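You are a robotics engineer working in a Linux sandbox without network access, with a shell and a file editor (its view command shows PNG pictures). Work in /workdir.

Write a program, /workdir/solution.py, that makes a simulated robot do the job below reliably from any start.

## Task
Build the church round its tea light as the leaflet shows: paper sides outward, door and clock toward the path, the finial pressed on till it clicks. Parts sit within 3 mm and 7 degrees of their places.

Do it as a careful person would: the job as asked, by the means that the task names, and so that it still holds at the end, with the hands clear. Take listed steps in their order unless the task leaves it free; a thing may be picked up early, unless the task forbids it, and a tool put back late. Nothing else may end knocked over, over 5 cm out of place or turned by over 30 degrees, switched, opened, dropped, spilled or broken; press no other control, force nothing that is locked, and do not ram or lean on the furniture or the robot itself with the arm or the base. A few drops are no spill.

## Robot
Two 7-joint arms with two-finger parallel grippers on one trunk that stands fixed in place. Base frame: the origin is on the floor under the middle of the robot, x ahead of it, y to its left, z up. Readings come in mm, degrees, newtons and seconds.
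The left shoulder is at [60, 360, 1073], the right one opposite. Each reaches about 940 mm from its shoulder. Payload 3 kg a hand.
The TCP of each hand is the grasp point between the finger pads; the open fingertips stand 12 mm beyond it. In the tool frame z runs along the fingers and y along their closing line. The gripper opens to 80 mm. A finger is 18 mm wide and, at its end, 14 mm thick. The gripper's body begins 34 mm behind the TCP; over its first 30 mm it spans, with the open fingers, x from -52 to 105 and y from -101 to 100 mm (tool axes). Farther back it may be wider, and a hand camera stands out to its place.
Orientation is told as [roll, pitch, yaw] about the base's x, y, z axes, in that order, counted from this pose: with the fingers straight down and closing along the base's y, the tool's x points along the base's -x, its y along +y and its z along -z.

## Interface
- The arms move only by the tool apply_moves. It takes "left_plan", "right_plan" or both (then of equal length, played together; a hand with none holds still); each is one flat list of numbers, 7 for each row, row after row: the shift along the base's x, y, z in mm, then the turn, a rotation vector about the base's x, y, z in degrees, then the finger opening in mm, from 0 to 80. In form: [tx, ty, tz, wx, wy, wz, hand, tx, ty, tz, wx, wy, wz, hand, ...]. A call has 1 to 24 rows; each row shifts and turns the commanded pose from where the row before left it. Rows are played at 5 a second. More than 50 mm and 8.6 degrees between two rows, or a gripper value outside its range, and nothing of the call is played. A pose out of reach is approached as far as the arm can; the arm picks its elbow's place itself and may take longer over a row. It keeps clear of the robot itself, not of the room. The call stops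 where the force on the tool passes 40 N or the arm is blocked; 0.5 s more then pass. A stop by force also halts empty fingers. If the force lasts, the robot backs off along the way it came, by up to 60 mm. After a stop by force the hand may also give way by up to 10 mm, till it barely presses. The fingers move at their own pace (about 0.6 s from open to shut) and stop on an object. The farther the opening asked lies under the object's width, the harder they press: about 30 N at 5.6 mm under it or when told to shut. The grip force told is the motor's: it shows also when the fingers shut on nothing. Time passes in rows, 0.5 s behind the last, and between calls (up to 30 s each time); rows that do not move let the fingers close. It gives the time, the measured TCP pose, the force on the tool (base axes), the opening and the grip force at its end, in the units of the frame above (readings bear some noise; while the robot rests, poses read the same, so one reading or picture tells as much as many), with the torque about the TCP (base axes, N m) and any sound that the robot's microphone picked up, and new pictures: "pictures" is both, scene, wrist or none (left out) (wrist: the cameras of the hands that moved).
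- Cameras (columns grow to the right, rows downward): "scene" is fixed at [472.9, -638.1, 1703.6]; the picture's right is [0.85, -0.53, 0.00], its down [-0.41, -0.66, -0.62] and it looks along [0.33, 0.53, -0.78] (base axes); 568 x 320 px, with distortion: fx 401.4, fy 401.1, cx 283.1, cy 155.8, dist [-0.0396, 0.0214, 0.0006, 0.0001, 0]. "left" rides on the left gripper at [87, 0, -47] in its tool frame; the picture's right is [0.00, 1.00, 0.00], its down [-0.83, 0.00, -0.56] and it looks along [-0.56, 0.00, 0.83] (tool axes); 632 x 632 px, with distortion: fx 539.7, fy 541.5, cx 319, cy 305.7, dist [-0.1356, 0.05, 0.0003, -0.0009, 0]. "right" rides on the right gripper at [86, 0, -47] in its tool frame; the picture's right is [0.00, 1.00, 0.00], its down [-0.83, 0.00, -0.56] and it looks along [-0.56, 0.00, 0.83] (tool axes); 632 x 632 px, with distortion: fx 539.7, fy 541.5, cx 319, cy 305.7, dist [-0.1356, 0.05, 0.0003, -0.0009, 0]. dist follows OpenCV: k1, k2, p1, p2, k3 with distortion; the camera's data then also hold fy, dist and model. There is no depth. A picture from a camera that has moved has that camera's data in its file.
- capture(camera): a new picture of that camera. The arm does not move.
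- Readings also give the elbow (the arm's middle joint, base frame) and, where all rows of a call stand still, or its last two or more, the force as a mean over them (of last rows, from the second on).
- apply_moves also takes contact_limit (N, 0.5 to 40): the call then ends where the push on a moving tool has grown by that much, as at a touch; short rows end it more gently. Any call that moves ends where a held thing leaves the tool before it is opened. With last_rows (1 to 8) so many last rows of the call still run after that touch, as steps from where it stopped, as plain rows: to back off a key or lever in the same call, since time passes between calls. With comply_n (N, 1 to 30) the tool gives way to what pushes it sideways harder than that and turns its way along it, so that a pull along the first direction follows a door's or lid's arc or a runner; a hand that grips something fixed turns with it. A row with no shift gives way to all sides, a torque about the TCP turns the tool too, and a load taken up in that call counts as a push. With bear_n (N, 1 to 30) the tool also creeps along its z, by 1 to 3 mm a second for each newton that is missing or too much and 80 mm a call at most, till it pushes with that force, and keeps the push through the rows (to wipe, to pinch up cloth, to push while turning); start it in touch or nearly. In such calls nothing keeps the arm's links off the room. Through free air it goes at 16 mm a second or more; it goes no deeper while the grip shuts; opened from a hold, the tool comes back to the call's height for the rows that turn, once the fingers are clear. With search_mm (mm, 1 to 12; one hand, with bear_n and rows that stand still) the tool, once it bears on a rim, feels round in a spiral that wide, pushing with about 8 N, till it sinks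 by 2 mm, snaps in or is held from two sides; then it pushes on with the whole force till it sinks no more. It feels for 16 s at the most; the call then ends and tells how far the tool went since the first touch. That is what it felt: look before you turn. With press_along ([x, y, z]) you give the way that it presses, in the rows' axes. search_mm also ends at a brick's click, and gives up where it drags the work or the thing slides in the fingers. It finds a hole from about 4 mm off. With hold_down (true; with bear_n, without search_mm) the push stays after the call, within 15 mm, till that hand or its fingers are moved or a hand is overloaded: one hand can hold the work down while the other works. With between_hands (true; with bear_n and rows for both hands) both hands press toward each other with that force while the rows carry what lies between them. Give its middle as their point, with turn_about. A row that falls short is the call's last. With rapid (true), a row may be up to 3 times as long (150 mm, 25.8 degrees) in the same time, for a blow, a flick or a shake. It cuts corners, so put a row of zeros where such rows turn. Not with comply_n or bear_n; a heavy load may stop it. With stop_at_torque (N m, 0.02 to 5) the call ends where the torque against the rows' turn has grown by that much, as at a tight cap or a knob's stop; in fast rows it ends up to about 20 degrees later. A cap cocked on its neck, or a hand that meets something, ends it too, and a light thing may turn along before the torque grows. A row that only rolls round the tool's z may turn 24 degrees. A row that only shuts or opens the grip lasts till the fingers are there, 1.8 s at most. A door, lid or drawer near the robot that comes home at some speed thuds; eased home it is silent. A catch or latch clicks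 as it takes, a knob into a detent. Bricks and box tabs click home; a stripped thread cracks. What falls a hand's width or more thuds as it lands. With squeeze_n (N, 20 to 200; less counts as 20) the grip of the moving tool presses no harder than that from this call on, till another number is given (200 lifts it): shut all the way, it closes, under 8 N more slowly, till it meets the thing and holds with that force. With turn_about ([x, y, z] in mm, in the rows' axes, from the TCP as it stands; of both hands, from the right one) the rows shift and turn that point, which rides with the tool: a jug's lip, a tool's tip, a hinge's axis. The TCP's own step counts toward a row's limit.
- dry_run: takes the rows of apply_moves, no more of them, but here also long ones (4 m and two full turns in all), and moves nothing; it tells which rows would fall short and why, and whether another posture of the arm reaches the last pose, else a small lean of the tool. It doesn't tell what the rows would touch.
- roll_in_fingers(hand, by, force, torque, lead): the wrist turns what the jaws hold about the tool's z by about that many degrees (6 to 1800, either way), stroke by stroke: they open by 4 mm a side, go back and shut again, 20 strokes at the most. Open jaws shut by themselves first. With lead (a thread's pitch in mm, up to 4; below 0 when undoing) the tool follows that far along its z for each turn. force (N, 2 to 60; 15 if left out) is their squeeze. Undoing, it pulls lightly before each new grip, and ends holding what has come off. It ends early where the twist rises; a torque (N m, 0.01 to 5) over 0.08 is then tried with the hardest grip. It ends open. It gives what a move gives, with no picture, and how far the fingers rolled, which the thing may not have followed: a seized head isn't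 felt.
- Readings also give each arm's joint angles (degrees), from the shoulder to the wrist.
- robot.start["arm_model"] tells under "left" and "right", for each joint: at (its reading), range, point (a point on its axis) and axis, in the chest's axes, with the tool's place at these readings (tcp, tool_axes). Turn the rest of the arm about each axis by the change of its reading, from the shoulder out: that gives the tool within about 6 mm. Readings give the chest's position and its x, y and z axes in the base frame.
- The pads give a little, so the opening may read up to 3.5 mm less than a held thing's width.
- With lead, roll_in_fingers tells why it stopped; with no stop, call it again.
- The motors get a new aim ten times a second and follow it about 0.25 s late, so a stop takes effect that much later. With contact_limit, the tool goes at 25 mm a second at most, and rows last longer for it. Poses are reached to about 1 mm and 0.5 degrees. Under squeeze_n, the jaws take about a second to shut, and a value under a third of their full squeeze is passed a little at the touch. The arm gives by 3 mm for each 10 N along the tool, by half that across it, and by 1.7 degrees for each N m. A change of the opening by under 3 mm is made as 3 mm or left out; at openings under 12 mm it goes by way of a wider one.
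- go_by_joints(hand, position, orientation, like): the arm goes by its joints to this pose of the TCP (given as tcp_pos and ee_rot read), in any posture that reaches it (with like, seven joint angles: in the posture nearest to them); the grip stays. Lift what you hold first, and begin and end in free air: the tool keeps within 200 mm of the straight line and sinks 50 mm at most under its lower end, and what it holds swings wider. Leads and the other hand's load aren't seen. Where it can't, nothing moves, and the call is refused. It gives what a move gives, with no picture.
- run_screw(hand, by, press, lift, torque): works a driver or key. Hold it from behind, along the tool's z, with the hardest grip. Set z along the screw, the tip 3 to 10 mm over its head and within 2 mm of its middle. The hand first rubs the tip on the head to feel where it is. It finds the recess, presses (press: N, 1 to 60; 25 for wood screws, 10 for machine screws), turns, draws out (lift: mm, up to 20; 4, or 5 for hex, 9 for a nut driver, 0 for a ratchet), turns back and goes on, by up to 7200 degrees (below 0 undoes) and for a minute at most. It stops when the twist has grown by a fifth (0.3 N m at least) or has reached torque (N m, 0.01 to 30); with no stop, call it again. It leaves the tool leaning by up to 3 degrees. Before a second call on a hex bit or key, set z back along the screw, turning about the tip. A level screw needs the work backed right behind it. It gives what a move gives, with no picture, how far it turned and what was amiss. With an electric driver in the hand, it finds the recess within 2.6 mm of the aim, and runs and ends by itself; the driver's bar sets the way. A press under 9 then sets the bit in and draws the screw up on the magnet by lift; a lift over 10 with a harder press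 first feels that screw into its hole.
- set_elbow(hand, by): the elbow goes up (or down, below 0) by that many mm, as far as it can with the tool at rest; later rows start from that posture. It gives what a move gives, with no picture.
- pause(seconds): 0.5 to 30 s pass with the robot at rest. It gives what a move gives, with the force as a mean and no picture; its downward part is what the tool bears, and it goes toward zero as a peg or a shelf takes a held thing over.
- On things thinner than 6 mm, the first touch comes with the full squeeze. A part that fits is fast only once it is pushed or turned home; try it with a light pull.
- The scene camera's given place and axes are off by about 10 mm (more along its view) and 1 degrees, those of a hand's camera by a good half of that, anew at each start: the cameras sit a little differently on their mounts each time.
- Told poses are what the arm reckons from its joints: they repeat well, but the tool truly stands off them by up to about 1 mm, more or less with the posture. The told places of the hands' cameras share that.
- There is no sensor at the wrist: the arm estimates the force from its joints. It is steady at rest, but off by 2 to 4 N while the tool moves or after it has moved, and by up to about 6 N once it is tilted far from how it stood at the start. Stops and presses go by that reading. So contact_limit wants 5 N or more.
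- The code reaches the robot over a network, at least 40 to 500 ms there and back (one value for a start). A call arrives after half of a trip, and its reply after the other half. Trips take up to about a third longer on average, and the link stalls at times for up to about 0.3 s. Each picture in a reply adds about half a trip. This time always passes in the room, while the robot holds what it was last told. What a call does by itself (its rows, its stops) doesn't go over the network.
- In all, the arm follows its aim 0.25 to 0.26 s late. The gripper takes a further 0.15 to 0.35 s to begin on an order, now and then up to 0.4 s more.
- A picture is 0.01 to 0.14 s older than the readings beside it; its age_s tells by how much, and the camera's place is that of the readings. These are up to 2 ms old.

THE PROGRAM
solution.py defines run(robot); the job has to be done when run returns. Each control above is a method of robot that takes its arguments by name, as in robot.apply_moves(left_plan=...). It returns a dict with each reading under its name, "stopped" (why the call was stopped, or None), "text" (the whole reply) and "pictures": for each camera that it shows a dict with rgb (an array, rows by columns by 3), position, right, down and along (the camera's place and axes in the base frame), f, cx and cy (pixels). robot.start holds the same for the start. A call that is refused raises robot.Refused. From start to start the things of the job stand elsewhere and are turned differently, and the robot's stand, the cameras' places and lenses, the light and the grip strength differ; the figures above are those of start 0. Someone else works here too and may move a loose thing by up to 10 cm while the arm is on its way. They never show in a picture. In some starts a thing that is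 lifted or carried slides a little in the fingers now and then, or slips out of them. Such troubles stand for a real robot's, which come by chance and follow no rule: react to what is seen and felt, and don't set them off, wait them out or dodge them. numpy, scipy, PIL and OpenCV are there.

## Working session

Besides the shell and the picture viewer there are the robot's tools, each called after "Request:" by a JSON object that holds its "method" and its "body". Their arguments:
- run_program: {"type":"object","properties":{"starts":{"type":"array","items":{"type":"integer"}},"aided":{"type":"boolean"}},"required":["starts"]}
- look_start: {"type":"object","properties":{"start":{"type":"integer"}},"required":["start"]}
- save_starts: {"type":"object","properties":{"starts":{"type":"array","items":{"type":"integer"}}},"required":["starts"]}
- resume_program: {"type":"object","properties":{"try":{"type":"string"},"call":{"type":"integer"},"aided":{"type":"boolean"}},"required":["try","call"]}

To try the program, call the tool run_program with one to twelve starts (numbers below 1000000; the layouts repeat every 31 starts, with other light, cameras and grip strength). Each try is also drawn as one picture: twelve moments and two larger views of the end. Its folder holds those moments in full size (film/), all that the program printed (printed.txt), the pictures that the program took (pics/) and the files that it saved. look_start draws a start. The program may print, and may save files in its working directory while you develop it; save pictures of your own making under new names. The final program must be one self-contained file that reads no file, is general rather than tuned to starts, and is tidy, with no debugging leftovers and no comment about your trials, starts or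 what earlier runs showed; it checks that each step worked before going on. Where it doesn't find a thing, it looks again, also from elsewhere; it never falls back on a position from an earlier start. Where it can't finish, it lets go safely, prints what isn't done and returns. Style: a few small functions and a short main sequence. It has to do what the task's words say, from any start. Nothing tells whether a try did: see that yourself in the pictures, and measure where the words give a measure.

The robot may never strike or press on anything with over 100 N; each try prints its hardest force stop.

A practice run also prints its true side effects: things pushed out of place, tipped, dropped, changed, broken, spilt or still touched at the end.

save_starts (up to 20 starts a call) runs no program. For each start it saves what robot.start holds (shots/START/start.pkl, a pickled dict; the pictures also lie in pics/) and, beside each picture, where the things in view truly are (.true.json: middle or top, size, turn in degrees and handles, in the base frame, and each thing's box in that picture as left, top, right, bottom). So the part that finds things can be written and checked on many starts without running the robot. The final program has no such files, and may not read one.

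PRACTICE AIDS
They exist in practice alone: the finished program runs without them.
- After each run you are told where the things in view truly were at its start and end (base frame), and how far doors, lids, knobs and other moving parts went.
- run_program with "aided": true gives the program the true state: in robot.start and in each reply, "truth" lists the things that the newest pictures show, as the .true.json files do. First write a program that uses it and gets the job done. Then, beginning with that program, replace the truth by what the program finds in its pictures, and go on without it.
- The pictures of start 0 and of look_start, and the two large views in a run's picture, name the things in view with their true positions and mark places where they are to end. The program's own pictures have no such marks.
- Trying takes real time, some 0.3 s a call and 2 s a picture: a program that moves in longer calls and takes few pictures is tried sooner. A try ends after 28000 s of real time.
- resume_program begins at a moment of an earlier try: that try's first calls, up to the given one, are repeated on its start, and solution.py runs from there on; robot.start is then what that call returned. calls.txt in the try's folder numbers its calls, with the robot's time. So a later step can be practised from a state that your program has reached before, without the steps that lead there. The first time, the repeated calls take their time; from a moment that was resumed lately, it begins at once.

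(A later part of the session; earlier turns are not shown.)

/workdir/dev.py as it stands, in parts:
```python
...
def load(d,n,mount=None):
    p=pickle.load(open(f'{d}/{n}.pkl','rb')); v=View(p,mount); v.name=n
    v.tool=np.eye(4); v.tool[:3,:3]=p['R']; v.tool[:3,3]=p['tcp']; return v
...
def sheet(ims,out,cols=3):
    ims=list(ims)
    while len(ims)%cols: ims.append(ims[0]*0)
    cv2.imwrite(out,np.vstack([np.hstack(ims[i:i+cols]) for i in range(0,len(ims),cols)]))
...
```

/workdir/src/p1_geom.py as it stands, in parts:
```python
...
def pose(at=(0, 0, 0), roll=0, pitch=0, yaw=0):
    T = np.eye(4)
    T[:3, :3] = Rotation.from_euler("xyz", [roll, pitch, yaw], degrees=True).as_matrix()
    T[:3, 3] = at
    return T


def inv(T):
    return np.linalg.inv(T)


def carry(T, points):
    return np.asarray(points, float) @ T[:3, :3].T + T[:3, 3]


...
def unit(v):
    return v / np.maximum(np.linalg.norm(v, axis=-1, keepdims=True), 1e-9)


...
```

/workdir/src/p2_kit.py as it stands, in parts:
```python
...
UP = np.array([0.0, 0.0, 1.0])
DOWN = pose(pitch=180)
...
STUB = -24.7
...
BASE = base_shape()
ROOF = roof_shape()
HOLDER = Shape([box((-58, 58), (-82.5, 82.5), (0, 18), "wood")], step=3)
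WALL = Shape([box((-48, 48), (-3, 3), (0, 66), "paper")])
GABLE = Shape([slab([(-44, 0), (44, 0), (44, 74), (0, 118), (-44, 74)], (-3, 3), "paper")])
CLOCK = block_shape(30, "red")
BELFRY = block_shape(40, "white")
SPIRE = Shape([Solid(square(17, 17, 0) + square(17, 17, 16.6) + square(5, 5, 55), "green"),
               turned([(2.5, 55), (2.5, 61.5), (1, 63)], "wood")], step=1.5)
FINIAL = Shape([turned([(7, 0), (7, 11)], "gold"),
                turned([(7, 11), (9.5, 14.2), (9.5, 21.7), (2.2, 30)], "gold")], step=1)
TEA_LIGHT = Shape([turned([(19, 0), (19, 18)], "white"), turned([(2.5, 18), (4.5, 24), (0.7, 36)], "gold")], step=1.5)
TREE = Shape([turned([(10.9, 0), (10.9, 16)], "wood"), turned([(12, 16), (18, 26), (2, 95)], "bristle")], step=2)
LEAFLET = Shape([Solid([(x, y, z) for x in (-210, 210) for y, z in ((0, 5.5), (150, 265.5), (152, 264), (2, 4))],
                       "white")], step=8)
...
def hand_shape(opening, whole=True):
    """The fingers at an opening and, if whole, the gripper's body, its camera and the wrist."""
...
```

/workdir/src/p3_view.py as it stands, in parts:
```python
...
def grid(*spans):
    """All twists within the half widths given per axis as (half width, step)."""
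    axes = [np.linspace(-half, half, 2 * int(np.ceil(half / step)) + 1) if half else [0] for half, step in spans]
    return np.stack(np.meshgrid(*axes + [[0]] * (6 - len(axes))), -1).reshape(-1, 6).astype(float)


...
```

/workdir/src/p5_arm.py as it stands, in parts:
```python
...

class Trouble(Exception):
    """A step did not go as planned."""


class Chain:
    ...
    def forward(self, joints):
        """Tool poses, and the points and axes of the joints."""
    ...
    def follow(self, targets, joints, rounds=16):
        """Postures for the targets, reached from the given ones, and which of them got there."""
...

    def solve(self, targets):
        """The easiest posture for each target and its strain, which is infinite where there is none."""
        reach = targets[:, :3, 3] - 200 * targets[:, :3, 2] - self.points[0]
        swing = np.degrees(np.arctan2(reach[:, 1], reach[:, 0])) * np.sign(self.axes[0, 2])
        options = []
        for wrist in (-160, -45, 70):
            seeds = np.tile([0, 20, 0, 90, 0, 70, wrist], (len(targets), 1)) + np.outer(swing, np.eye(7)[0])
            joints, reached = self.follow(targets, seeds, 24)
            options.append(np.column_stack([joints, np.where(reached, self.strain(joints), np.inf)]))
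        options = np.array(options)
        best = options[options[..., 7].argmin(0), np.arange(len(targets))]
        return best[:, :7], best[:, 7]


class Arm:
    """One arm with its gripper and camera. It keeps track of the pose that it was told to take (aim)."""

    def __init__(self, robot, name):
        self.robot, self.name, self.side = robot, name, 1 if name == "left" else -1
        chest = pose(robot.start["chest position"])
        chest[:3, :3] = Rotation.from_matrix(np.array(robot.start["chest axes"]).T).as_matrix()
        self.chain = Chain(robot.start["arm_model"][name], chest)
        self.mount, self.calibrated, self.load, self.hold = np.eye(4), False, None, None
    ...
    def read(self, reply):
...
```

```bash
cd /workdir; python3 -c "
import pickle
d=pickle.load(open('runs/008_start0/survey.pkl','rb'))
seen={}
for t in d['truth']:
    k=(t['name'],tuple(round(c) for c in t['centre']))
    if k not in seen: seen[k]=1; print({a:b for a,b in t.items() if a not in ('box','camera')})
"; cat t6.py; ls runs runs/008_start0; cat tab.py
```

```text
{'name': 'church base', 'centre': [652.0, -32.0, 951.0], 'size': [240.0, 150.0, 82.0], 'yaw': -90.0, 'tilt': 0, 'foot_top_z': [910.0, 992.0]}
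{'name': 'battery tea light', 'centre': [562.0, -196.0, 928.0], 'size': [38.0, 38.0, 36.0], 'yaw': 26.0, 'tilt': 0, 'foot_top_z': [910.0, 946.0]}
{'name': 'window wall', 'centre': [598.0, 233.0, 949.0], 'size': [96.0, 6.0, 66.0], 'yaw': -115.0, 'tilt': 0, 'foot_top_z': [916.0, 982.0]}
{'name': 'window wall', 'centre': [636.0, 215.0, 949.0], 'size': [96.0, 6.0, 66.0], 'yaw': -115.0, 'tilt': 0, 'foot_top_z': [916.0, 982.0]}
{'name': 'red door gable', 'centre': [674.0, 197.0, 975.0], 'size': [88.0, 6.0, 118.0], 'yaw': -115.0, 'tilt': 0, 'foot_top_z': [916.0, 1034.0]}
{'name': 'blue window gable', 'centre': [712.0, 180.0, 975.0], 'size': [88.0, 6.0, 118.0], 'yaw': -115.0, 'tilt': 0, 'foot_top_z': [916.0, 1034.0]}
{'name': 'church roof', 'centre': [705.0, -244.0, 955.0], 'size': [120.0, 132.0, 91.0], 'yaw': -90.0, 'tilt': 0, 'foot_top_z': [910.0, 1001.0]}
{'name': 'clock block', 'centre': [767.0, -363.0, 929.0], 'size': [34.0, 34.0, 38.0], 'yaw': 34.0, 'tilt': 0, 'foot_top_z': [910.0, 948.0]}
{'name': 'belfry', 'centre': [632.0, -359.0, 934.0], 'size': [34.0, 34.0, 48.0], 'yaw': 50.0, 'tilt': 0, 'foot_top_z': [910.0, 958.0]}
{'name': 'spire', 'centre': [896.0, -335.0, 941.0], 'size': [34.0, 34.0, 63.0], 'yaw': -126.0, 'tilt': 0, 'foot_top_z': [910.0, 973.0]}
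{'name': 'snowy tree', 'centre': [682.0, 354.0, 957.0], 'size': [36.0, 36.0, 95.0], 'yaw': 13.0, 'tilt': 0, 'foot_top_z': [910.0, 1005.0]}
{'name': 'snowy tree', 'centre': [753.0, 300.0, 957.0], 'size': [36.0, 36.0, 95.0], 'yaw': 166.0, 'tilt': 0, 'foot_top_z': [910.0, 1005.0]}
{'name': 'finial', 'centre': [818.0, -332.0, 919.0], 'size': [19.0, 19.0, 30.0], 'yaw': -25.0, 'tilt': 94, 'foot_top_z': [909.0, 930.0]}
{'name': 'wall holder', 'centre': [655.0, 206.0, 919.0], 'size': [116.0, 165.0, 18.0], 'yaw': -115.0, 'tilt': 0, 'foot_top_z': [910.0, 928.0]}
{'name': 'leaflet', 'centre': [1005.0, -51.0, 1043.0], 'size': [420.0, 193.0, 265.0], 'yaw': -84.0, 'tilt': 0, 'foot_top_z': [910.0, 1175.0]}
{'name': 'red mailer right outer wall', 'centre': [480.0, 527.0, 911.0], 'moves': 'turns', 'axis': [-0.71, -0.71, 0.0], 'pivot': [456.0, 551.0, 911.0], 'now': -0.0, 'shut_open': [90.0, 0.0]}
{'name': 'house ornament', 'centre': [551.0, 354.0, 919.0], 'size': [50.0, 75.0, 18.0], 'yaw': -40.0, 'tilt': 0, 'foot_top_z': [910.0, 928.0]}
{'name': 'glitter tin', 'centre': [620.0, 422.0, 919.0], 'size': [52.0, 52.0, 18.0], 'yaw': -45.0, 'tilt': 0, 'foot_top_z': [910.0, 928.0]}
from t4 import *
exec(open('t2.py').read().split("UP=np")[1].split('M,C=')[0].join(['UP=np','']))
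base=mk(g=3.35,t=5.68,top=82.25);plate=Shape(base.solids[:1])
V=[load('runs/007_start0',f'cal{i}') for i in range(4)]
T=pose((652,-32,910),yaw=-90)
import time;t0=time.time()
R=[best_fit([v],base,search([v],base,[T],grid((15,2),(15,2),(12,4),(0,1),(0,1),(2,1)),3),[3,3,3,1,1,1],reaches=(8,6,4,3,2,2)) for v in V];print([r[1] for r in R],time.time()-t0)
def res(x):
    M=twist(x[:6]);B=T@twist(np.r_[x[6:9],0,0,x[9]])
    return np.concatenate([untwist(inv(B)@v.told@M@inv(v.camera)@t[0])*[1,1,1,5,5,5] for v,t in zip(V,R)])
s=least_squares(res,np.zeros(10)); print(s.x);print(s.fun.reshape(-1,6));ML=twist(s.x[:6]);pickle.dump(ML,open('my/ML.pkl','wb'))
def holder(w=58,d=82.5,h=18,sw=50,sd=4,ww=48,wh=66,gw=44,ge=74,gh=118,p=42,z=6,t=3):
    S=[box((-w,w),(-d,d),(0,h))]
    S+=[box((-ww,ww),(y*p-t,y*p+t),(z,z+wh)) for y in(-1.5,-.5)]
    S+=[slab([(-gw,z),(gw,z),(gw,z+ge),(0,z+gh),(-gw,z+ge)],(y*p-t,y*p+t)) for y in(.5,1.5)]
    return Shape(S,[(np.array(square(sw,sd,h,(0,y*p))),np.array([0,0,1.])) for y in(-1.5,-.5,.5,1.5)],2)
V=[load(D,n,ML) for n in 'hold_top hold_0 hold_1 hold_2'.split()]
sh,Ts=go(holder,V,pose((655,206,910),yaw=-115),[3,3,.5,.01,.01,2],(6,5,4),free='w d h sw sd ww wh gw ge gh p t'.split())
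ims=[draw(V[i],[(sh,Ts[i])],1.5,Ts[i][:3,3]+[0,0,50],300) for i in(1,3)]
v=load(D,'tree_0',ML)
def foot(r=11,h=16): return Shape([turned([(r,0),(r,h)])],step=1)
def tree(r=11,h=16,R=18,z=26,top=95): return Shape([turned([(r,0),(r,h)]),turned([(12,h),(R,z),(2,top)])])
ims+=[draw(v,[(tree(),pose((682,354,910))),(tree(),pose((753,300,910)))],2.7,c,300) for c in([682,354,957],)]
ims+=[draw(v,[(tree(),pose((753,300,910)))],2.7,c,300) for c in([753,300,957],)]
def fingers(o=0,t=14,w=9,tip=12,k=-6): return Shape([box((-w,w),sorted((i*o,i*(o+t))),(k,tip)) for i in(-1,1)],step=1)
for v in (load('runs/007_start0','closed',ML),load('runs/006_start0','closed',M)):
    ims+=[draw(v,[(fingers(),v.tool)],2.5,carry(v.tool,[0,0,6]),300)]
sheet(ims,'my/a.png')
runs:
002_start1
004_start0
005_start0
006_start0
007_start0
008_start0
008_start19

runs/008_start0:
calls.txt
film
film.png
pics
printed.txt
solution.py
survey.pkl
import json,pickle,glob
from collections import defaultdict
A=defaultdict(list)
for s in range(31):
    T={}
    for c in ['scene','left','right']:
        for t in json.load(open(f'shots/{s}/pics/000_{c}.true.json'))['things']:
            k=(t['name'],tuple(t.get('centre',[0])))
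            if k not in T: T[k]=t
    d=pickle.load(open(f'shots/{s}/start.pkl','rb'))
    for t in T.values(): A[t['name']].append((s,t))
    A['L'].append((s,{'centre':d['left_tcp_pos'],'yaw':d['left_ee_rot'][2]}))
    A['R'].append((s,{'centre':d['right_tcp_pos'],'yaw':d['right_ee_rot'][2]}))
for n,l in A.items():
    if n in('window wall','blue window gable'): continue
    print('##',n,l[0][1].get('size'),len(l))
    print(' | '.join(f"{s}:{[int(x) for x in t.get('centre',[])]}".replace(' ','')+f"{t.get('yaw','')}"+(f" t{t['tilt']}" if t.get('tilt') else '') for s,t in l))
```

```bash
cd /workdir; python3 tab.py | cut -c1-260; python3 -c "
import pickle
s=pickle.load(open('shots/0/start.pkl','rb'))
print(s.keys()); print(s['arm_model']['right'])"
```

```text
## church base [240.0, 150.0, 82.0] 31
0:[652,-32,951]-90.0 | 1:[652,-32,951]-90.0 | 2:[652,-32,951]-90.0 | 3:[652,-32,951]-90.0 | 4:[652,-32,951]-90.0 | 5:[652,-32,951]-90.0 | 6:[652,-32,951]-90.0 | 7:[652,-32,951]-90.0 | 8:[723,-32,951]-90.0 | 9:[711,-87,951]-90.0 | 10:[652,-32,951]-90.0 | 11:[65
## battery tea light [38.0, 38.0, 36.0] 31
0:[562,-196,928]26.0 | 1:[574,-212,928]-55.0 | 2:[707,-375,928]99.0 | 3:[743,-458,928]88.0 | 4:[582,-202,928]-49.0 | 5:[561,-189,928]66.0 | 6:[900,-295,928]-150.0 | 7:[587,-204,928]-45.0 | 8:[648,-208,928]-50.0 | 9:[673,-432,928]-32.0 | 10:[568,-199,928]-75.0 
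## red door gable [88.0, 6.0, 118.0] 31
0:[674,197,975]-115.0 | 1:[676,180,975]-105.0 | 2:[677,173,975]-93.0 | 3:[675,185,975]-90.0 | 4:[723,162,975]-108.0 | 5:[675,190,975]-83.0 | 6:[729,181,975]-97.0 | 7:[699,218,975]-75.0 | 8:[830,208,975]-79.0 | 9:[709,176,975]-114.0 | 10:[753,207,975]-64.0 | 11
## church roof [120.0, 132.0, 91.0] 31
0:[705,-244,955]-90.0 | 1:[705,-244,955]-90.0 | 2:[748,-209,955]-71.0 | 3:[728,-244,955]-81.0 | 4:[718,-230,955]-99.0 | 5:[780,-270,955]27.0 | 6:[716,-270,955]-126.0 | 7:[705,-244,955]-90.0 | 8:[772,-256,955]-90.0 | 9:[839,-320,955]-48.0 | 10:[742,-223,955]-73
## clock block [34.0, 34.0, 38.0] 31
0:[767,-363,929]34.0 | 1:[603,-293,929]-56.0 | 2:[559,-210,929]-61.0 | 3:[587,-275,929]-82.0 | 4:[588,-302,929]-80.0 | 5:[611,-252,929]-55.0 | 6:[587,-275,929]-82.0 | 7:[584,-307,929]31.0 | 8:[657,-316,929]38.0 | 9:[909,-440,929]-26.0 | 10:[843,-432,929]-59.0 
## belfry [34.0, 34.0, 48.0] 31
0:[632,-359,934]50.0 | 1:[848,-353,934]95.0 | 2:[575,-284,934]117.0 | 3:[595,-345,934]-95.0 | 4:[662,-355,934]-83.0 | 5:[663,-340,934]85.0 | 6:[578,-357,934]-90.0 | 7:[874,-322,934]111.0 | 8:[787,-418,934]-118.0 | 9:[647,-284,934]14.0 | 10:[639,-315,934]-156.0
## spire [34.0, 34.0, 63.0] 31
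0:[896,-335,941]-126.0 | 1:[662,-385,941]-133.0 | 2:[660,-319,941]104.0 | 3:[820,-399,941]42.0 | 4:[880,-378,941]-8.0 | 5:[870,-414,941]7.0 | 6:[651,-376,941]-78.0 | 7:[673,-394,941]-67.0 | 8:[702,-391,941]47.0 | 9:[698,-360,941]5.0 | 10:[862,-349,941]-43.0 | 
## snowy tree [36.0, 36.0, 95.0] 61
0:[682,354,957]13.0 | 0:[753,300,957]166.0 | 1:[689,370,957]101.0 | 1:[847,113,957]-171.0 | 2:[796,113,957]-48.0 | 2:[754,278,957]-147.0 | 3:[785,383,957]137.0 | 3:[791,115,957]-77.0 | 4:[667,355,957]-79.0 | 4:[891,266,957]-152.0 | 5:[835,270,957]-42.0 | 5:[75
## finial [19.0, 19.0, 30.0] 30
0:[818,-332,919]-25.0 t94 | 1:[776,-449,919]138.0 t94 | 2:[817,-359,919]-12.0 t94 | 3:[662,-443,919]-178.0 t94 | 4:[726,-422,919]10.0 t94 | 5:[728,-411,919]50.0 t94 | 6:[801,-427,919]68.0 t94 | 7:[752,-452,919]-148.0 t94 | 8:[793,-495,919]-60.0 t94 | 9:[592,-3
## wall holder [116.0, 165.0, 18.0] 26
0:[655,206,919]-115.0 | 1:[656,185,919]-105.0 | 2:[656,174,919]-93.0 | 3:[654,185,919]-90.0 | 4:[703,168,919]-108.0 | 5:[654,187,919]-83.0 | 7:[679,212,919]-75.0 | 8:[810,204,919]-79.0 | 9:[690,184,919]-114.0 | 10:[734,198,919]-64.0 | 11:[681,189,919]-117.0 | 
## leaflet [420.0, 193.0, 265.0] 2
0:[1005,-51,1043]-84.0 | 15:[1052,-45,1043]-83.0
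## L None 31
0:[637,113,1163]0.1 | 1:[641,136,1207]0.2 | 2:[514,140,1180]0.1 | 3:[561,49,1262]0.1 | 4:[478,75,1241]0.0 | 5:[477,86,1252]0.1 | 6:[423,570,1164]0.0 | 7:[543,148,1256]0.0 | 8:[593,134,1233]0.0 | 9:[664,165,1159]0.0 | 10:[569,108,1230]0.0 | 11:[595,94,1241]0.1 
## R None 31
0:[483,-337,1258]0.0 | 1:[425,-349,1190]0.0 | 2:[433,-345,1166]0.0 | 3:[440,-281,1156]0.1 | 4:[448,-362,1222]-0.1 | 5:[452,-397,1211]0.0 | 6:[440,-283,1228]-0.1 | 7:[593,-360,1200]0.0 | 8:[466,-318,1243]0.0 | 9:[407,-314,1193]0.0 | 10:[467,-271,1171]0.1 | 11:[
## house ornament [50.0, 75.0, 18.0] 25
1:[551,354,919]-40.0 | 2:[551,354,919]-40.0 | 4:[551,354,919]-40.0 | 5:[552,354,919]-40.0 | 7:[552,354,919]-40.0 | 8:[622,354,919]-40.0 | 9:[587,318,919]-40.0 | 10:[551,354,919]-40.0 | 11:[551,354,919]-40.0 | 12:[552,354,919]-40.0 | 13:[551,354,919]-40.0 | 14:
## glitter tin [52.0, 52.0, 18.0] 14
1:[620,422,919]-45.0 | 7:[620,422,919]-45.0 | 8:[691,422,919]-45.0 | 12:[620,422,919]-45.0 | 13:[620,422,919]-45.0 | 14:[620,422,919]-45.0 | 15:[691,422,919]-45.0 | 16:[655,387,919]-45.0 | 18:[620,422,919]-45.0 | 21:[691,351,919]-45.0 | 24:[620,422,919]-45.0 |
## red mailer [196.0, 108.0, 3.0] 4
6:[387,620,911]-45.0 | 20:[387,620,911]-45.0 | 23:[387,620,911]-45.0 | 26:[387,620,911]-45.0
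## red mailer right outer wall None 4
6:[480,526,911] | 20:[480,526,911] | 23:[480,526,911] | 26:[480,527,911]
## red mailer right front ear None 3
6:[410,475,911] | 19:[525,46,911] | 20:[410,475,911]
## red mailer right inner wall None 2
9:[568,439,911] | 19:[612,-42,911]
## red mailer right wall top None 1
19:[612,-5,911]
## red mailer front wall None 2
23:[325,558,911] | 26:[325,558,911]
dict_keys(['stopped', 'text', 't', 'left_tcp_pos', 'left_ee_rot', 'left_contact_force', 'left_moment', 'left_opening', 'left_grip_force', 'left_joint angles', 'left_elbow', 'right_tcp_pos', 'right_ee_rot', 'right_contact_force', 'right_moment', 'right_opening', 'right_grip_force', 'right_joint angles', 'right_elbow', 'chest position', 'chest axes', 'pictures', 'arm_model'])
{'at': [1.59, -23.58, 1.13, 115.48, 0.45, 88.12, 2.63], 'range': [[-164.0, 164.0], [-99.0, 99.0], [-164.0, 164.0], [6.0, 174.0], [-164.0, 164.0], [-33.0, 179.0], [-209.0, 119.0]], 'point': [[60.0, -360.0, 0.0], [60.0, -360.0, 0.0], [-66.3, -363.5, 289.6], [9.2, -359.8, 322.6], [395.3, -341.5, 392.3], [395.3, -341.5, 392.3], [483.1, -337.5, 285.3]], 'axis': [[0.0, 0.0, 1.0], [-0.0278, 0.9996, 0.0], [-0.3998, -0.0111, 0.9165], [-0.0459, 0.9989, -0.0079], [0.9984, 0.0456, -0.0333], [-0.0457, 0.999, -0.0001], [-0.0004, -0.0001, -1.0]], 'slides': [False, False, False, False, False, False, False], 'tcp': [483.1, -337.5, 185.3], 'tool_axes': [[-1.0, 0.0002, 0.0004], [0.0002, 1.0, -0.0001], [-0.0004, -0.0001, -1.0]]}
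```

```bash
cd /workdir; ls my start0/pics runs/004_start0/pics runs/005_start0 runs/006_start0 runs/007_start0 | tr '\n' ' '; cat > t7.py <<'E'
from dev import *
d=pickle.load(open('runs/008_start0/survey.pkl','rb'))
ims=[np.ascontiguousarray(p['rgb'][::-1,::-1,::-1]) for p in d['survey']]
sheet([ims[3],ims[2],ims[0],ims[1]],'my/a.png',2)
E
python3 t7.py
```

```text
my: ML.pkl MR.pkl a.png b.png c.png leaf0.png leaf4.png leaf5.png mountR0.pkl scenes0.png scenes1.png  runs/004_start0/pics: 000_left.json 000_left.png 000_right.json 000_right.png 000_scene.json 000_scene.png 005_right.json 005_right.png 007_right.json 007_right.png 009_right.json 009_right.png 012_right.json 012_right.png 014_right.json 014_right.png 016_right.json 016_right.png 018_right.json 018_right.png  runs/005_start0: base_0.pkl base_1.pkl base_2.pkl base_top.pkl belfry_0.pkl calls.txt clock_0.pkl clock_1.pkl clock_2.pkl film film.png hold_0.pkl hold_1.pkl hold_2.pkl hold_top.pkl pics post_a.pkl post_b.pkl printed.txt roof_0.pkl roof_1.pkl roof_2.pkl solution.py spire_0.pkl tea_0.pkl tree_0.pkl  runs/006_start0: calls.txt closed.pkl film film.png hand-90_80.pkl hand0_20.pkl hand0_80.pkl hand45_80.pkl hand90_20.pkl hand90_80.pkl handpose-90_80.pkl handpose0_20.pkl handpose0_80.pkl handpose45_80.pkl handpose90_20.pkl handpose90_80.pkl pics printed.txt solution.py  runs/007_start0: cal0.pkl cal1.pkl cal2.pkl cal3.pkl calls.txt closed.pkl film film.png pics printed.txt solution.py  start0/pics: 000_left.json 000_left.png 000_right.json 000_right.png 000_scene.json 000_scene.png 
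```

View /workdir/my/a.png

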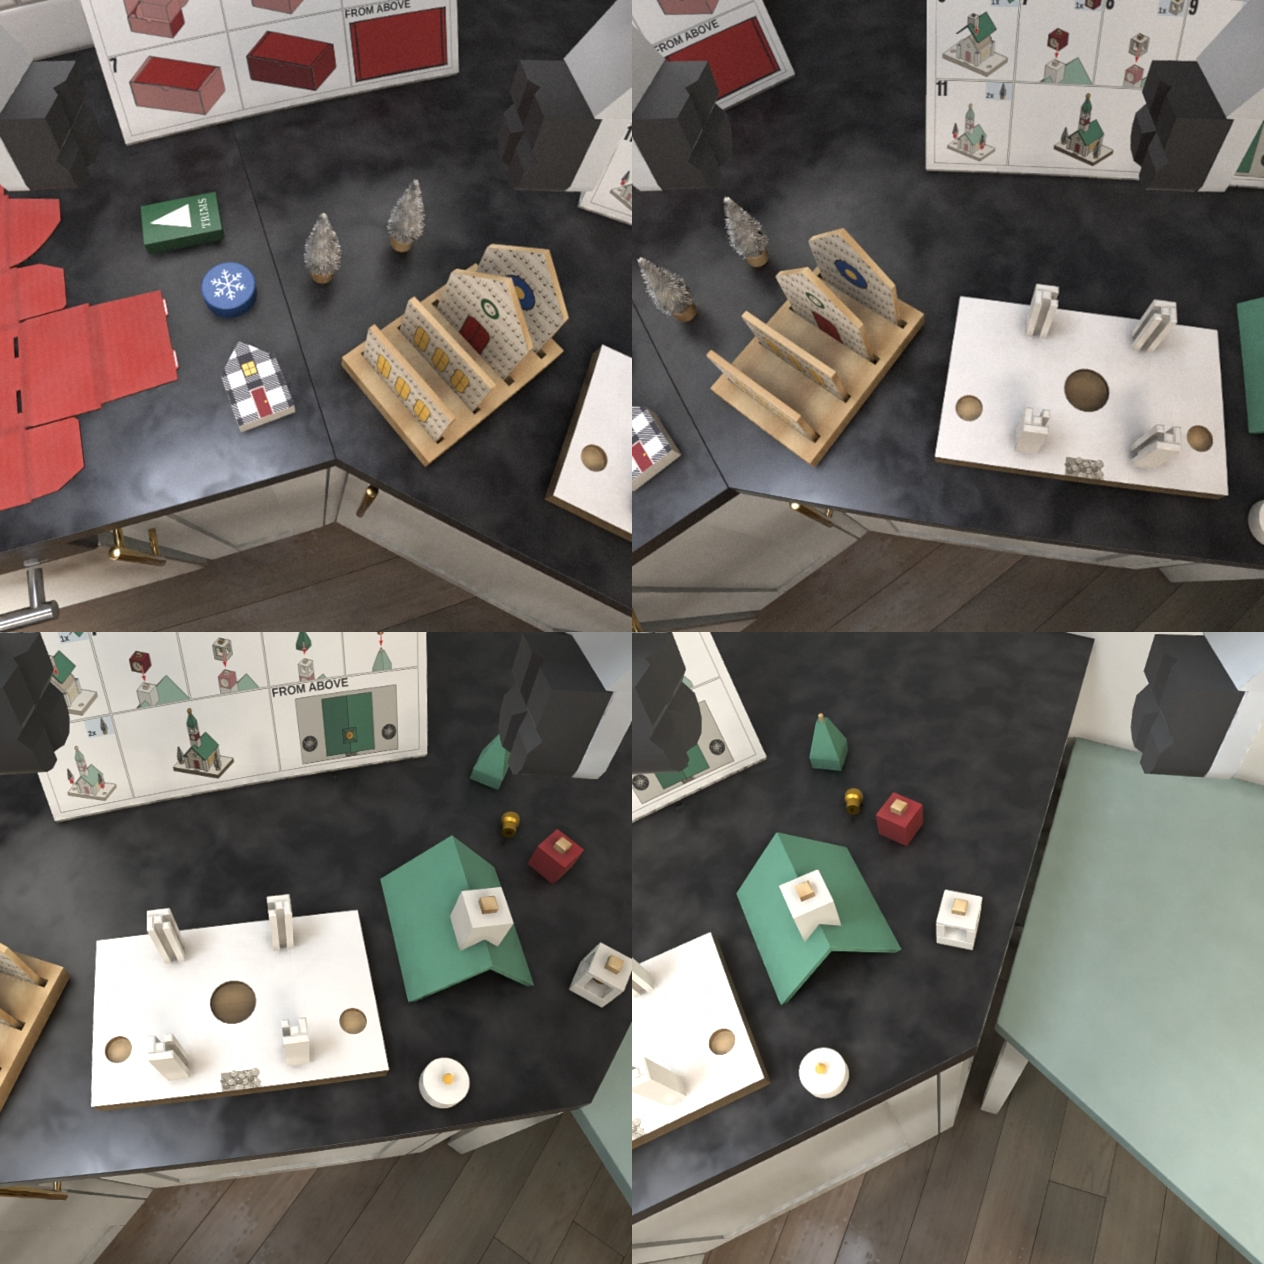

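```bash
cd /workdir; ls runs/006_start0/film runs/008_start0/film; cat > t7.py <<'E'
from dev import *
import glob
ims=[]
for s in (0,3,6,9,19,22):
    im=cv2.imread(f'shots/{s}/pics/000_scene.png'); ims.append(cv2.resize(im,(568,320)))
sheet(ims,'my/a.png',2)
f=sorted(glob.glob('runs/008_start0/film/*'));print([cv2.imread(x).shape for x in f][:3])
sheet([cv2.resize(cv2.imread(f[i]),(640,480)) for i in (2,4,7,9)],'my/b.png',2)
E
python3 t7.py
```

```text
runs/006_start0/film:
00_0s.png
01_5s.png
02_11s.png
03_11s.png
04_17s.png
05_23s.png
06_31s.png
07_37s.png
08_45s.png
09_45s.png
10_51s.png
11_51s.png

runs/008_start0/film:
00_0s.png
01_5s.png
02_11s.png
03_11s.png
04_18s.png
05_23s.png
06_31s.png
07_36s.png
08_44s.png
09_44s.png
10_49s.png
11_52s.png
[(400, 640, 3), (400, 640, 3), (400, 640, 3)]
```

View /workdir/my/b.png

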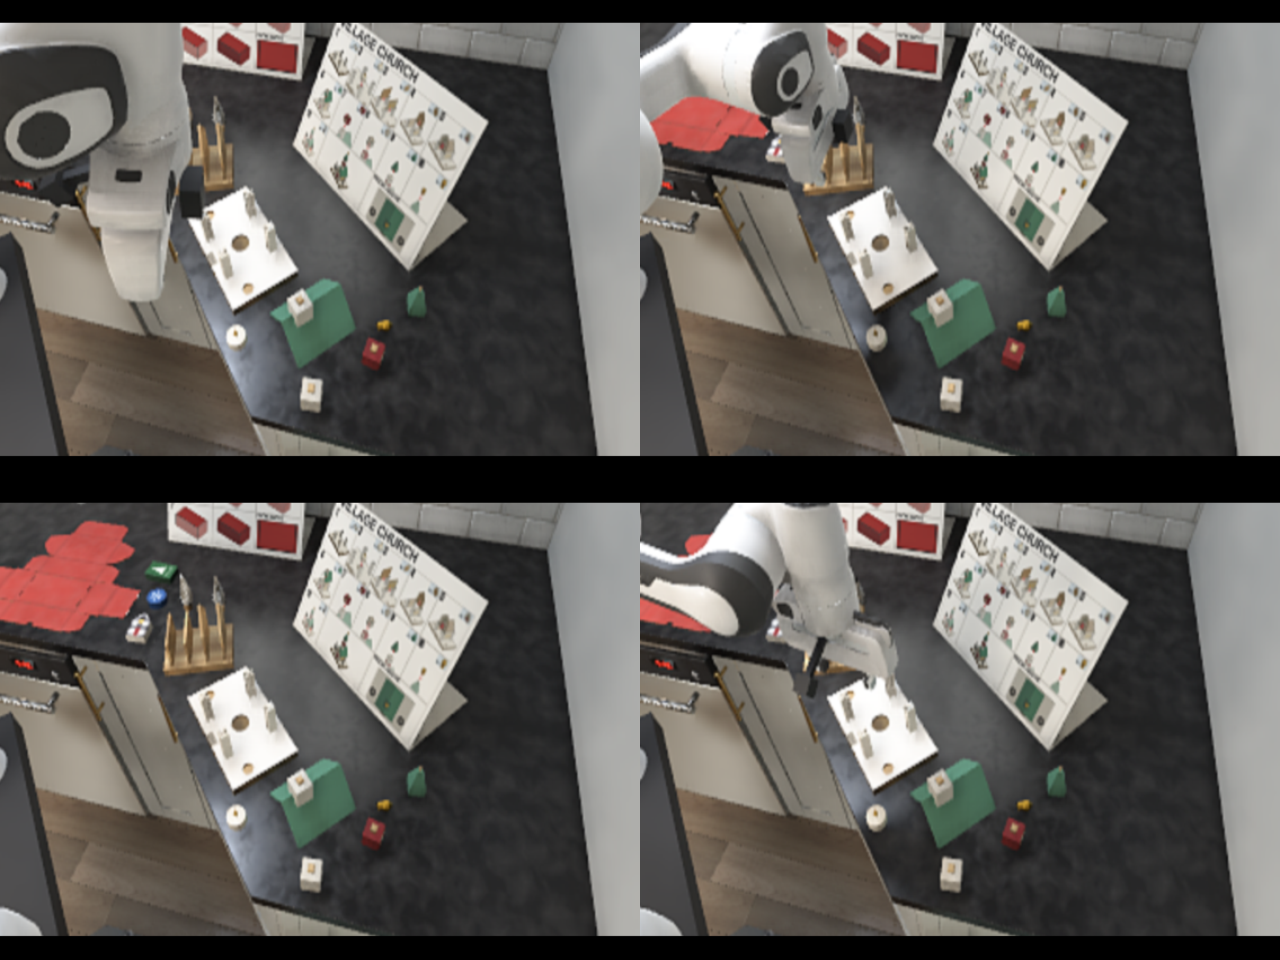

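```bash
cd /workdir; cat > src/p6_plan.py <<'E'
# ---------------------------------------------------------------- planning


@functools.lru_cache(None)
def skin(solid, step):
    """Points spread over a solid's faces."""
    points = []
    for corners in solid.triangles:
        count = int(np.linalg.norm(corners - np.roll(corners, 1, 0), axis=1).max() / step * 1.5) + 1
        shares = [(i, j, count - i - j) for i in range(count + 1) for j in range(count + 1 - i)]
        points.append(np.array(shares) @ corners / count)
    points = np.vstack([solid.corners] + points)
    return points[np.unique(np.floor(points / step + 0.5), axis=0, return_index=True)[1]]


def skins(solids, step):
    return np.vstack([skin(solid, step) for solid in solids])


def spread(poses, points):
    return points @ poses[:, :3, :3].transpose(0, 2, 1) + poses[:, None, :3, 3]


def raised(T, height):
    return pose((0, 0, height)) @ T


class Room:
    """The heights of what stands on the table, on a 1 mm grid. What is clear of it is clear from above, too."""

    def __init__(self, table, placed):
        solids = [(solid, T) for shape, T in placed for solid in shape.solids]
        corners = np.vstack([carry(T, solid.corners) for solid, T in solids] + [np.zeros(3)])[:, :2]
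        self.origin = np.floor(corners.min(0)) - 40
        heights = np.full((np.ceil(corners.max(0)) + 40 - self.origin).astype(int), table, np.float32)
        for solid, T in solids:
            cells = carry(T, solid.corners)[:, :2] - self.origin
            (x0, y0), (x1, y1) = cells.min(0).astype(int), cells.max(0).astype(int) + 2
            a, b, c, d = (solid.planes @ inv(T)).T
            x, y = np.meshgrid(np.arange(x0, x1) + self.origin[0], np.arange(y0, y1) + self.origin[1], indexing="ij")
            z = (0.3 - a * x[..., None] - b * y[..., None] - d) / np.where(abs(c) < 1e-6, 1e-6, c)
            top, bottom = z[..., c > -1e-6].min(2), z[..., c <= -1e-6].max(2)
            heights[x0:x1, y0:y1] = np.maximum(heights[x0:x1, y0:y1], np.where(top >= bottom, top, table))
        self.table, self.maps = table, {0: heights}

    def hits(self, points, margin):
        """Per row of points, whether one of them comes closer to something than the margin."""
        if margin not in self.maps:
            disc = cv2.getStructuringElement(cv2.MORPH_ELLIPSE, (2 * margin + 1,) * 2)
            self.maps[margin] = cv2.dilate(self.maps[0], disc) + 0.7 * margin
        heights = self.maps[margin]
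        cells = np.rint(points[..., :2] - self.origin).astype(int).clip(0, np.array(heights.shape) - 1)
        return (points[..., 2] < heights[cells[..., 0], cells[..., 1]]).any(-1)

    def crowding(self, tools, opening):
        """How tight the hand stands at each tool pose: 0 with room to spare, infinite where it would touch."""
        solids = hand_shape(round(opening)).solids
        fingers, body = spread(tools, skins(solids[:4], 3)), spread(tools, skins(solids[4:], 7))
        touches = self.hits(fingers, 1) | self.hits(body, 4) | (body[..., 2].min(1) < self.table + 22)
        return np.where(touches, np.inf, 0.5 * self.hits(fingers, 3) + self.hits(body, 8) + self.hits(body, 15))

    def blocks(self, arm, joints, margin):
        """In which postures the arm, its hand or its load come closer to something than the margin."""
        tools, links = arm.chain.outline(joints)
        points = skins(hand_shape(round(arm.opening)).solids, 12)
        if arm.load:
            points = np.vstack([points, carry(arm.hold, skins(arm.load.shape.solids, 12))])
        return self.hits(spread(tools, points), margin) | self.hits(links, 15)


def rate(arm, room, tools, opening, rise):
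    """Per tool pose, the cost of coming down to it from the height rise, and the posture at that height."""
    cost, postures = np.full(len(tools), np.inf), np.zeros((len(tools), 7))
    index = np.flatnonzero(abs(tools[:, 2, 1]) < 0.12)
    index = index[np.linalg.norm(tools[index, :3, 3] - 180 * tools[index, :3, 2] - arm.chain.points[0], axis=1) < 850]
    cost[index] = room.crowding(tools[index], opening)
    index = np.flatnonzero(cost < np.inf)
    if len(index):
        high, strain = arm.chain.solve(raised(tools[index], rise), lambda q: room.hits(arm.chain.outline(q)[1], 15))
        low, reached = arm.chain.follow(tools[index], high)
        reached &= ~room.hits(arm.chain.outline(low)[1], 15)
        cost[index] += np.where(reached, (strain + arm.chain.strain(low)) / 2, np.inf)
        postures[index] = high
    return cost, postures


def route(arm, room, goal):
    """Postures that lead the arm from where it stands to the goal posture, clear of the room."""
    def lifts(joints):
        tool = arm.chain.forward(joints[None])[0][0]
        inward = unit((arm.chain.points[0] - tool[:3, 3]) * [1, 1, 0])
        ways = ((0, 0), (50, 0), (110, 0), (60, 70), (180, 30), (160, 150), (280, 100), (330, 250))
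        targets = np.array([pose(up * UP + back * inward) @ tool for up, back in ways])
        postures = arm.chain.follow(targets, np.tile(joints, (len(ways), 1)))[0]
        return [(up + back, q) for (up, back), q in zip(ways, postures) if up == 0 or leaves(joints, q)]

    def line(a, b):
        return np.linspace(a, b, int(abs(b - a).max() / 1.5) + 8)

    def leaves(a, b):
        blocked = room.blocks(arm, line(a, b), 8)
        return not blocked[blocked.argmin():].any()

    ends = lifts(goal)
    pairs = sorted(((g + h, a, b) for g, a in lifts(arm.joints) for h, b in ends), key=lambda row: row[0])
    for margin in (30, 15):
        for _, a, b in pairs:
            way = line(a, b)
            heights = arm.chain.forward(way)[0][:, 2, 3]
            if heights.min() > min(heights[0], heights[-1]) - 40 and not room.blocks(arm, way, margin).any():
                return list(np.linspace(a, b, int(abs(b - a)[:6].max() / 50) + 2)) + [goal]
    raise Trouble("no free way for the arm")
E
python3 - <<'E'
import re
s=open('/workdir/src/p5_arm.py').read()
old=s[s.index('    def solve(self, targets):'):s.index('class Arm:')]
new='''    def outline(self, joints):
        """Tool poses, and points on balls that stand for the forearm and the wrist."""
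        tools, points, axes = self.forward(joints)
        wrist, along, aside, down = points[:, 5], axes[:, 4], axes[:, 5], tools[:, :3, 2]
        balls = [(wrist - back * along + out * aside, radius) for back, out, radius in
                 ((0, 0, 55), (0, 80, 50), (70, 85, 42), (140, 70, 45), (210, 20, 58), (290, 0, 60), (370, 0, 60))]
        balls += [(points[:, 6] + ahead * down, 48) for ahead in (-40, 10, 60)]
        return tools, np.concatenate([centre[:, None] + radius * BALL for centre, radius in balls], 1)

    def solve(self, targets, barred=None):
        """The easiest posture for each target and its strain, which is infinite where there is none."""
        reach = targets[:, :3, 3] - 200 * targets[:, :3, 2] - self.points[0]
        swing = np.degrees(np.arctan2(reach[:, 1], reach[:, 0])) * np.sign(self.axes[0, 2])
        seeds = np.array([[-0.6 * elbow, 20, elbow, 90, 0, 70, wrist] for elbow in (0, -40, 40)
                          for wrist in (-160, -45, 70)])[:, None] + np.outer(swing, np.eye(7)[0])
        joints, reached = self.follow(np.tile(targets, (len(seeds), 1, 1)), seeds.reshape(-1, 7), 20)
        if barred and reached.any():
            reached[reached] = ~barred(joints[reached])
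        strain = np.where(reached, self.strain(joints), np.inf).reshape(len(seeds), -1)
        return joints.reshape(seeds.shape)[strain.argmin(0), np.arange(len(targets))], strain.min(0)


'''
s=s.replace(old,new)
s=s.replace('''class Trouble(Exception):''','''BALL = unit(np.array([p for p in np.ndindex(5, 5, 5) if 0 in p or 4 in p]) - 2.0)


class Trouble(Exception):''').replace("arms\n\n\nBALL","arms\n\nBALL")
open('/workdir/src/p5_arm.py','w').write(s)
E
cat > f1.py <<'E'
from dev import *
import time
for f in ('p5_arm','p6_plan'): exec(open(f'src/{f}.py').read())
def grips(width,height,tilts,yaws=(0,),outs=(0,)):
    return [(pose(yaw=yaw)@pose((out*(1 if tilt>=0 else -1),0,height),pitch=tilt)@DOWN,width,(yaw,tilt,out,height)) for yaw in yaws for tilt in tilts for out in outs]
Q=(0,90,180,270);H=(0,180)
K={'battery tea light':(TEA_LIGHT,24,grips(38,21,(0,))+grips(38,23,(-15,15,-30,30,45))),
 'window wall':(WALL,1,grips(6,57,(0,-15,15,-30,30,45),H,(0,12,24))),
 'red door gable':(GABLE,1,grips(6,98,(0,-15,15,-30,30),H)+grips(6,88,(-45,45,60),H,(12,))),
 'church roof':(ROOF,1,[(pose((0,STUB,0))@g,w,n) for g,w,n in grips(34,75,(0,-15,15,-30,30,45),Q)]),
 'clock block':(CLOCK,1,grips(34,19,(0,-15,15,-30,30,45,60),Q)),
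 'belfry':(BELFRY,4,grips(34,38,(0,-15,15,-30,30,45,60))),
 'spire':(SPIRE,4,grips(34,17,(-45,-30,30,40,50,60),outs=(0,6))),
 'finial':(FINIAL,24,grips(19,18,(-90,-75,-60,-45,-30,30,45,60,75,90),outs=(6.5,))),
 'snowy tree':(TREE,24,grips(18,66,(0,-15,15))+grips(34,30,(-45,45,60)))}
K['blue window gable']=K['red door gable']
STEPS=[('battery tea light',pose((0,0,12)),30),('window wall',pose((48,0,20),yaw=90),80),('window wall',pose((-48,0,20),yaw=-90),80),('blue window gable',pose((0,52,20),yaw=180),80),('red door gable',pose((0,-52,20)),80),
 ('church roof',pose((0,0,84.3)),65),('clock block',pose((0,STUB,167.3)),25),('belfry',pose((0,STUB,197.3)),25),('spire',pose((0,STUB,237.3)),25),('finial',pose((0,STUB,292.3)),25),('snowy tree',pose((98,-30,12)),30),('snowy tree',pose((-98,-30,12)),30)]
def layout(s):
    T={}
    for c in ['scene','left','right']:
        for t in json.load(open(f'shots/{s}/pics/000_{c}.true.json'))['things']: T.setdefault((t['name'],tuple(t.get('centre',[0]))),t)
    return list(T.values())
class R: pass
def tpose(t):
    if t['name']=='finial': return pose(t['centre'][:2]+[919],pitch=t['tilt'],yaw=t['yaw'])@pose((0,0,-15))
    return pose(t['centre'][:2]+[t['foot_top_z'][0]],yaw=t['yaw'])
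if __name__=='__main__':
  for s in map(int,sys.argv[1:]):
    t0=time.time();r=R();r.start=pickle.load(open(f'shots/{s}/start.pkl','rb'));arms=[Arm(r,n) for n in('left','right')]
    L=layout(s);B=tpose([t for t in L if t['name']=='church base'][0]);g=tpose([t for t in L if t['name']=='red door gable'][0])
    fixed=[(BASE,B),(HOLDER,g@pose((0,-21,-6))),(LEAFLET,B@pose((28,258,0),yaw=6))]
    loose=[[t['name'],tpose(t)] for t in L if t['name'] in K];out=[]
    for name,seat,rise in STEPS:
        c=[l for l in loose if l[0]==name]
        if not c: out.append('-');continue
        sh,n,G=K[name];room=Room(910,fixed+[(K[a][0],T) for a,T in loose]);turns=np.array([pose(yaw=360/n*i) for i in range(n)])
        best=(np.inf,None,None,None);info=''
        for l in c:
          for a in arms:
            def cost(T,gap_,rise):
                return np.concatenate([rate(a,room,(T@turns[None]@np.array([g[0] for g in G if g[1]==w])[:,None]).reshape(-1,4,4),w+gap_,rise)[0].reshape(-1,n).min(1) for w in dict.fromkeys(g[1] for g in G)])
            p,q=cost(l[1],14,70),cost(B@seat,6,rise);tot=p+q+np.array([(g[2][1]/60)**2 for g in G])
            info+=f"{a.name[0]}{(p<np.inf).sum()}/{(q<np.inf).sum()}"
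            if tot.min()<best[0]: best=(tot.min(),a.name[0],G[tot.argmin()][2],l)
        l=best[3] or c[0];loose=[x for x in loose if x is not l];fixed.append((sh,B@seat))
        out.append(f'{best[1]}{best[0]:.1f}@{best[2][1]}' if best[1] else f'[{name[:5]} {info}]')
    print(s,B[:2,3].astype(int),' '.join(out),f'{time.time()-t0:.0f}s',flush=True)
E
python3 f1.py 0 8 9 19
```

```text
0 [652 -32] [batte l0/0r0/0] [windo l0/0r0/0l0/0r0/0] [windo l0/0r0/0] [blue  l0/2r0/8] [red d l0/6r0/10] [churc l0/14r0/16] [clock l0/0r0/0] [belfr l0/6r0/6] [spire l0/0r0/0] [finia l0/0r0/0] [snowy l0/0r0/0l0/0r0/0] [snowy l0/0r0/0] 6s
8 [723 -32] [batte l0/0r0/0] [windo l0/0r0/0l0/0r0/0] [windo l0/0r0/0] [blue  l0/0r0/4] [red d l0/6r0/10] [churc l0/10r0/12] [clock l0/0r0/0] [belfr l0/5r0/6] [spire l0/0r0/0] [finia l0/0r0/0] [snowy l0/0r0/0l0/0r0/0] [snowy l0/0r0/0] 5s
9 [711 -87] [batte l0/0r0/0] [windo l0/0r0/0l0/0r0/0] [windo l0/0r0/0] [blue  l0/0r0/6] [red d l0/4r0/10] [churc l0/6r0/16] [clock l0/0r0/0] [belfr l0/5r0/6] [spire l0/0r0/0] [finia l0/0r0/0] [snowy l0/0r0/0l0/0r0/0] [snowy l0/0r0/0] 4s
19 [ 338 -483] [batte l0/0r0/0] [windo l0/0r0/0l0/0r0/0] [windo l0/0r0/0] [blue  l0/0r0/10] [red d l0/0r0/3] [churc l0/0r0/15] [clock l0/0r0/0] [belfr l0/1r0/6] [spire l0/0r0/0] - [snowy l0/0r0/0l0/0r0/0] [snowy l0/0r0/0] 4s
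```

```bash
cd /workdir; cat > t7.py <<'E'
from f1 import *
r=R();r.start=pickle.load(open(f'shots/0/start.pkl','rb'));arms=[Arm(r,n) for n in('left','right')]
T=pose((562,-196,910))
room=Room(910,[(TEA_LIGHT,T),(BASE,pose((652,-32,910),yaw=-90))])
tools=np.array([T@g[0] for g in K['battery tea light'][2]])
print(room.crowding(tools,52))
s=hand_shape(52).solids
f=spread(tools,skins(s[:4],3));print(f.shape,f[0].min(0),f[0].max(0),room.hits(f,1))
f=spread(tools,skins(s[4:],7));print(f.shape,f[0].min(0),f[0].max(0),room.hits(f,4))
print(rate(arms[1],room,tools,52,70))
q,c=arms[1].chain.solve(tools);print(q,c);print(arms[1].chain.outline(q)[1][0].min(0))
E
python3 t7.py
```

```text
[ 2.  0.  2. inf inf inf]
(6, 1000, 3) [ 551. -250.  919.] [ 573. -142.  965.] [False False False False False False]
(6, 2087, 3) [ 454. -300.  965.] [ 614.  -92. 1081.] [False False False False  True  True]
(array([inf, inf, inf, inf, inf, inf]), array([[ 16.98,   1.41,   1.09, 127.84,  -0.09,  50.75,  18.18],
       [ 19.45,  -3.82,  -0.87, 138.54,  -9.03,  31.31,  25.72],
       [ 17.89,   8.83,  -1.29, 115.41,   4.72,  70.25,  14.46],
       [  0.  ,   0.  ,   0.  ,   0.  ,   0.  ,   0.  ,   0.  ],
       [  0.  ,   0.  ,   0.  ,   0.  ,   0.  ,   0.  ,   0.  ],
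       [  0.  ,   0.  ,   0.  ,   0.  ,   0.  ,   0.  ,   0.  ]]))
[[ 16.89   8.09   1.19 131.06  -0.35  40.86  18.39]
 [ 19.77   4.43  -1.88 140.89 -12.37  20.83  28.97]
 [ 15.    14.34   1.84 119.07   4.4   61.05  14.25]
 [ 15.18   5.11  -3.31 142.64 -62.96   6.34  73.32]
 [ 13.26  23.02   2.26 105.85   6.95  80.28  12.64]
 [ 11.82  33.38   2.6   91.48   8.95  99.03  12.44]] [0.   0.02 0.   0.49 0.01 0.01]
[ 188.52 -359.45  922.98]
```

```bash
cd /workdir; sed -i 's/balls += \[(points\[:, 6\] + ahead \* down, 48) for ahead in (-40, 10, 60)\]/balls += [(tools[:, :3, 3] - back * down, 46) for back in (150, 190, 230)]/' src/p5_arm.py; python3 f1.py 0 8 9 19
```

```text
0 [652 -32] r0.5@0 [windo l0/6r1/30l0/6r0/30] [windo l0/5r0/25] [blue  l4/2r5/11] r0.4@-30 r0.0@0 r0.0@0 r0.0@0 [spire l0/12r0/12] r3.0@90 [snowy l2/1r0/4l3/1r0/4] [snowy l3/0r0/4] 5s
8 [723 -32] r0.5@0 [windo l0/3r0/22l0/3r0/22] [windo l0/6r0/18] [blue  l2/0r0/7] [red d l4/6r0/13] r0.0@0 r0.0@0 r0.0@0 [spire l0/12r0/12] r3.1@90 [snowy l2/1r0/4l2/1r0/4] l2.1@-15 5s
9 [711 -87] r0.5@0 [windo l0/2r1/26l0/2r0/26] [windo l0/5r0/19] [blue  l6/0r5/9] l0.1@-15 r0.0@0 r1.4@30 r0.0@0 [spire l0/12r0/12] r2.7@-75 [snowy l2/0r0/4l3/0r0/4] l3.1@15 4s
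19 [ 338 -483] [batte l0/0r1/2] [windo l0/0r1/14l0/0r0/14] [windo l0/0r0/17] r0.7@15 r1.0@45 r0.3@30 r0.2@15 r0.1@-15 [spire l0/4r0/12] - [snowy l0/0r3/0l0/0r3/0] r3.4@15 4s
```

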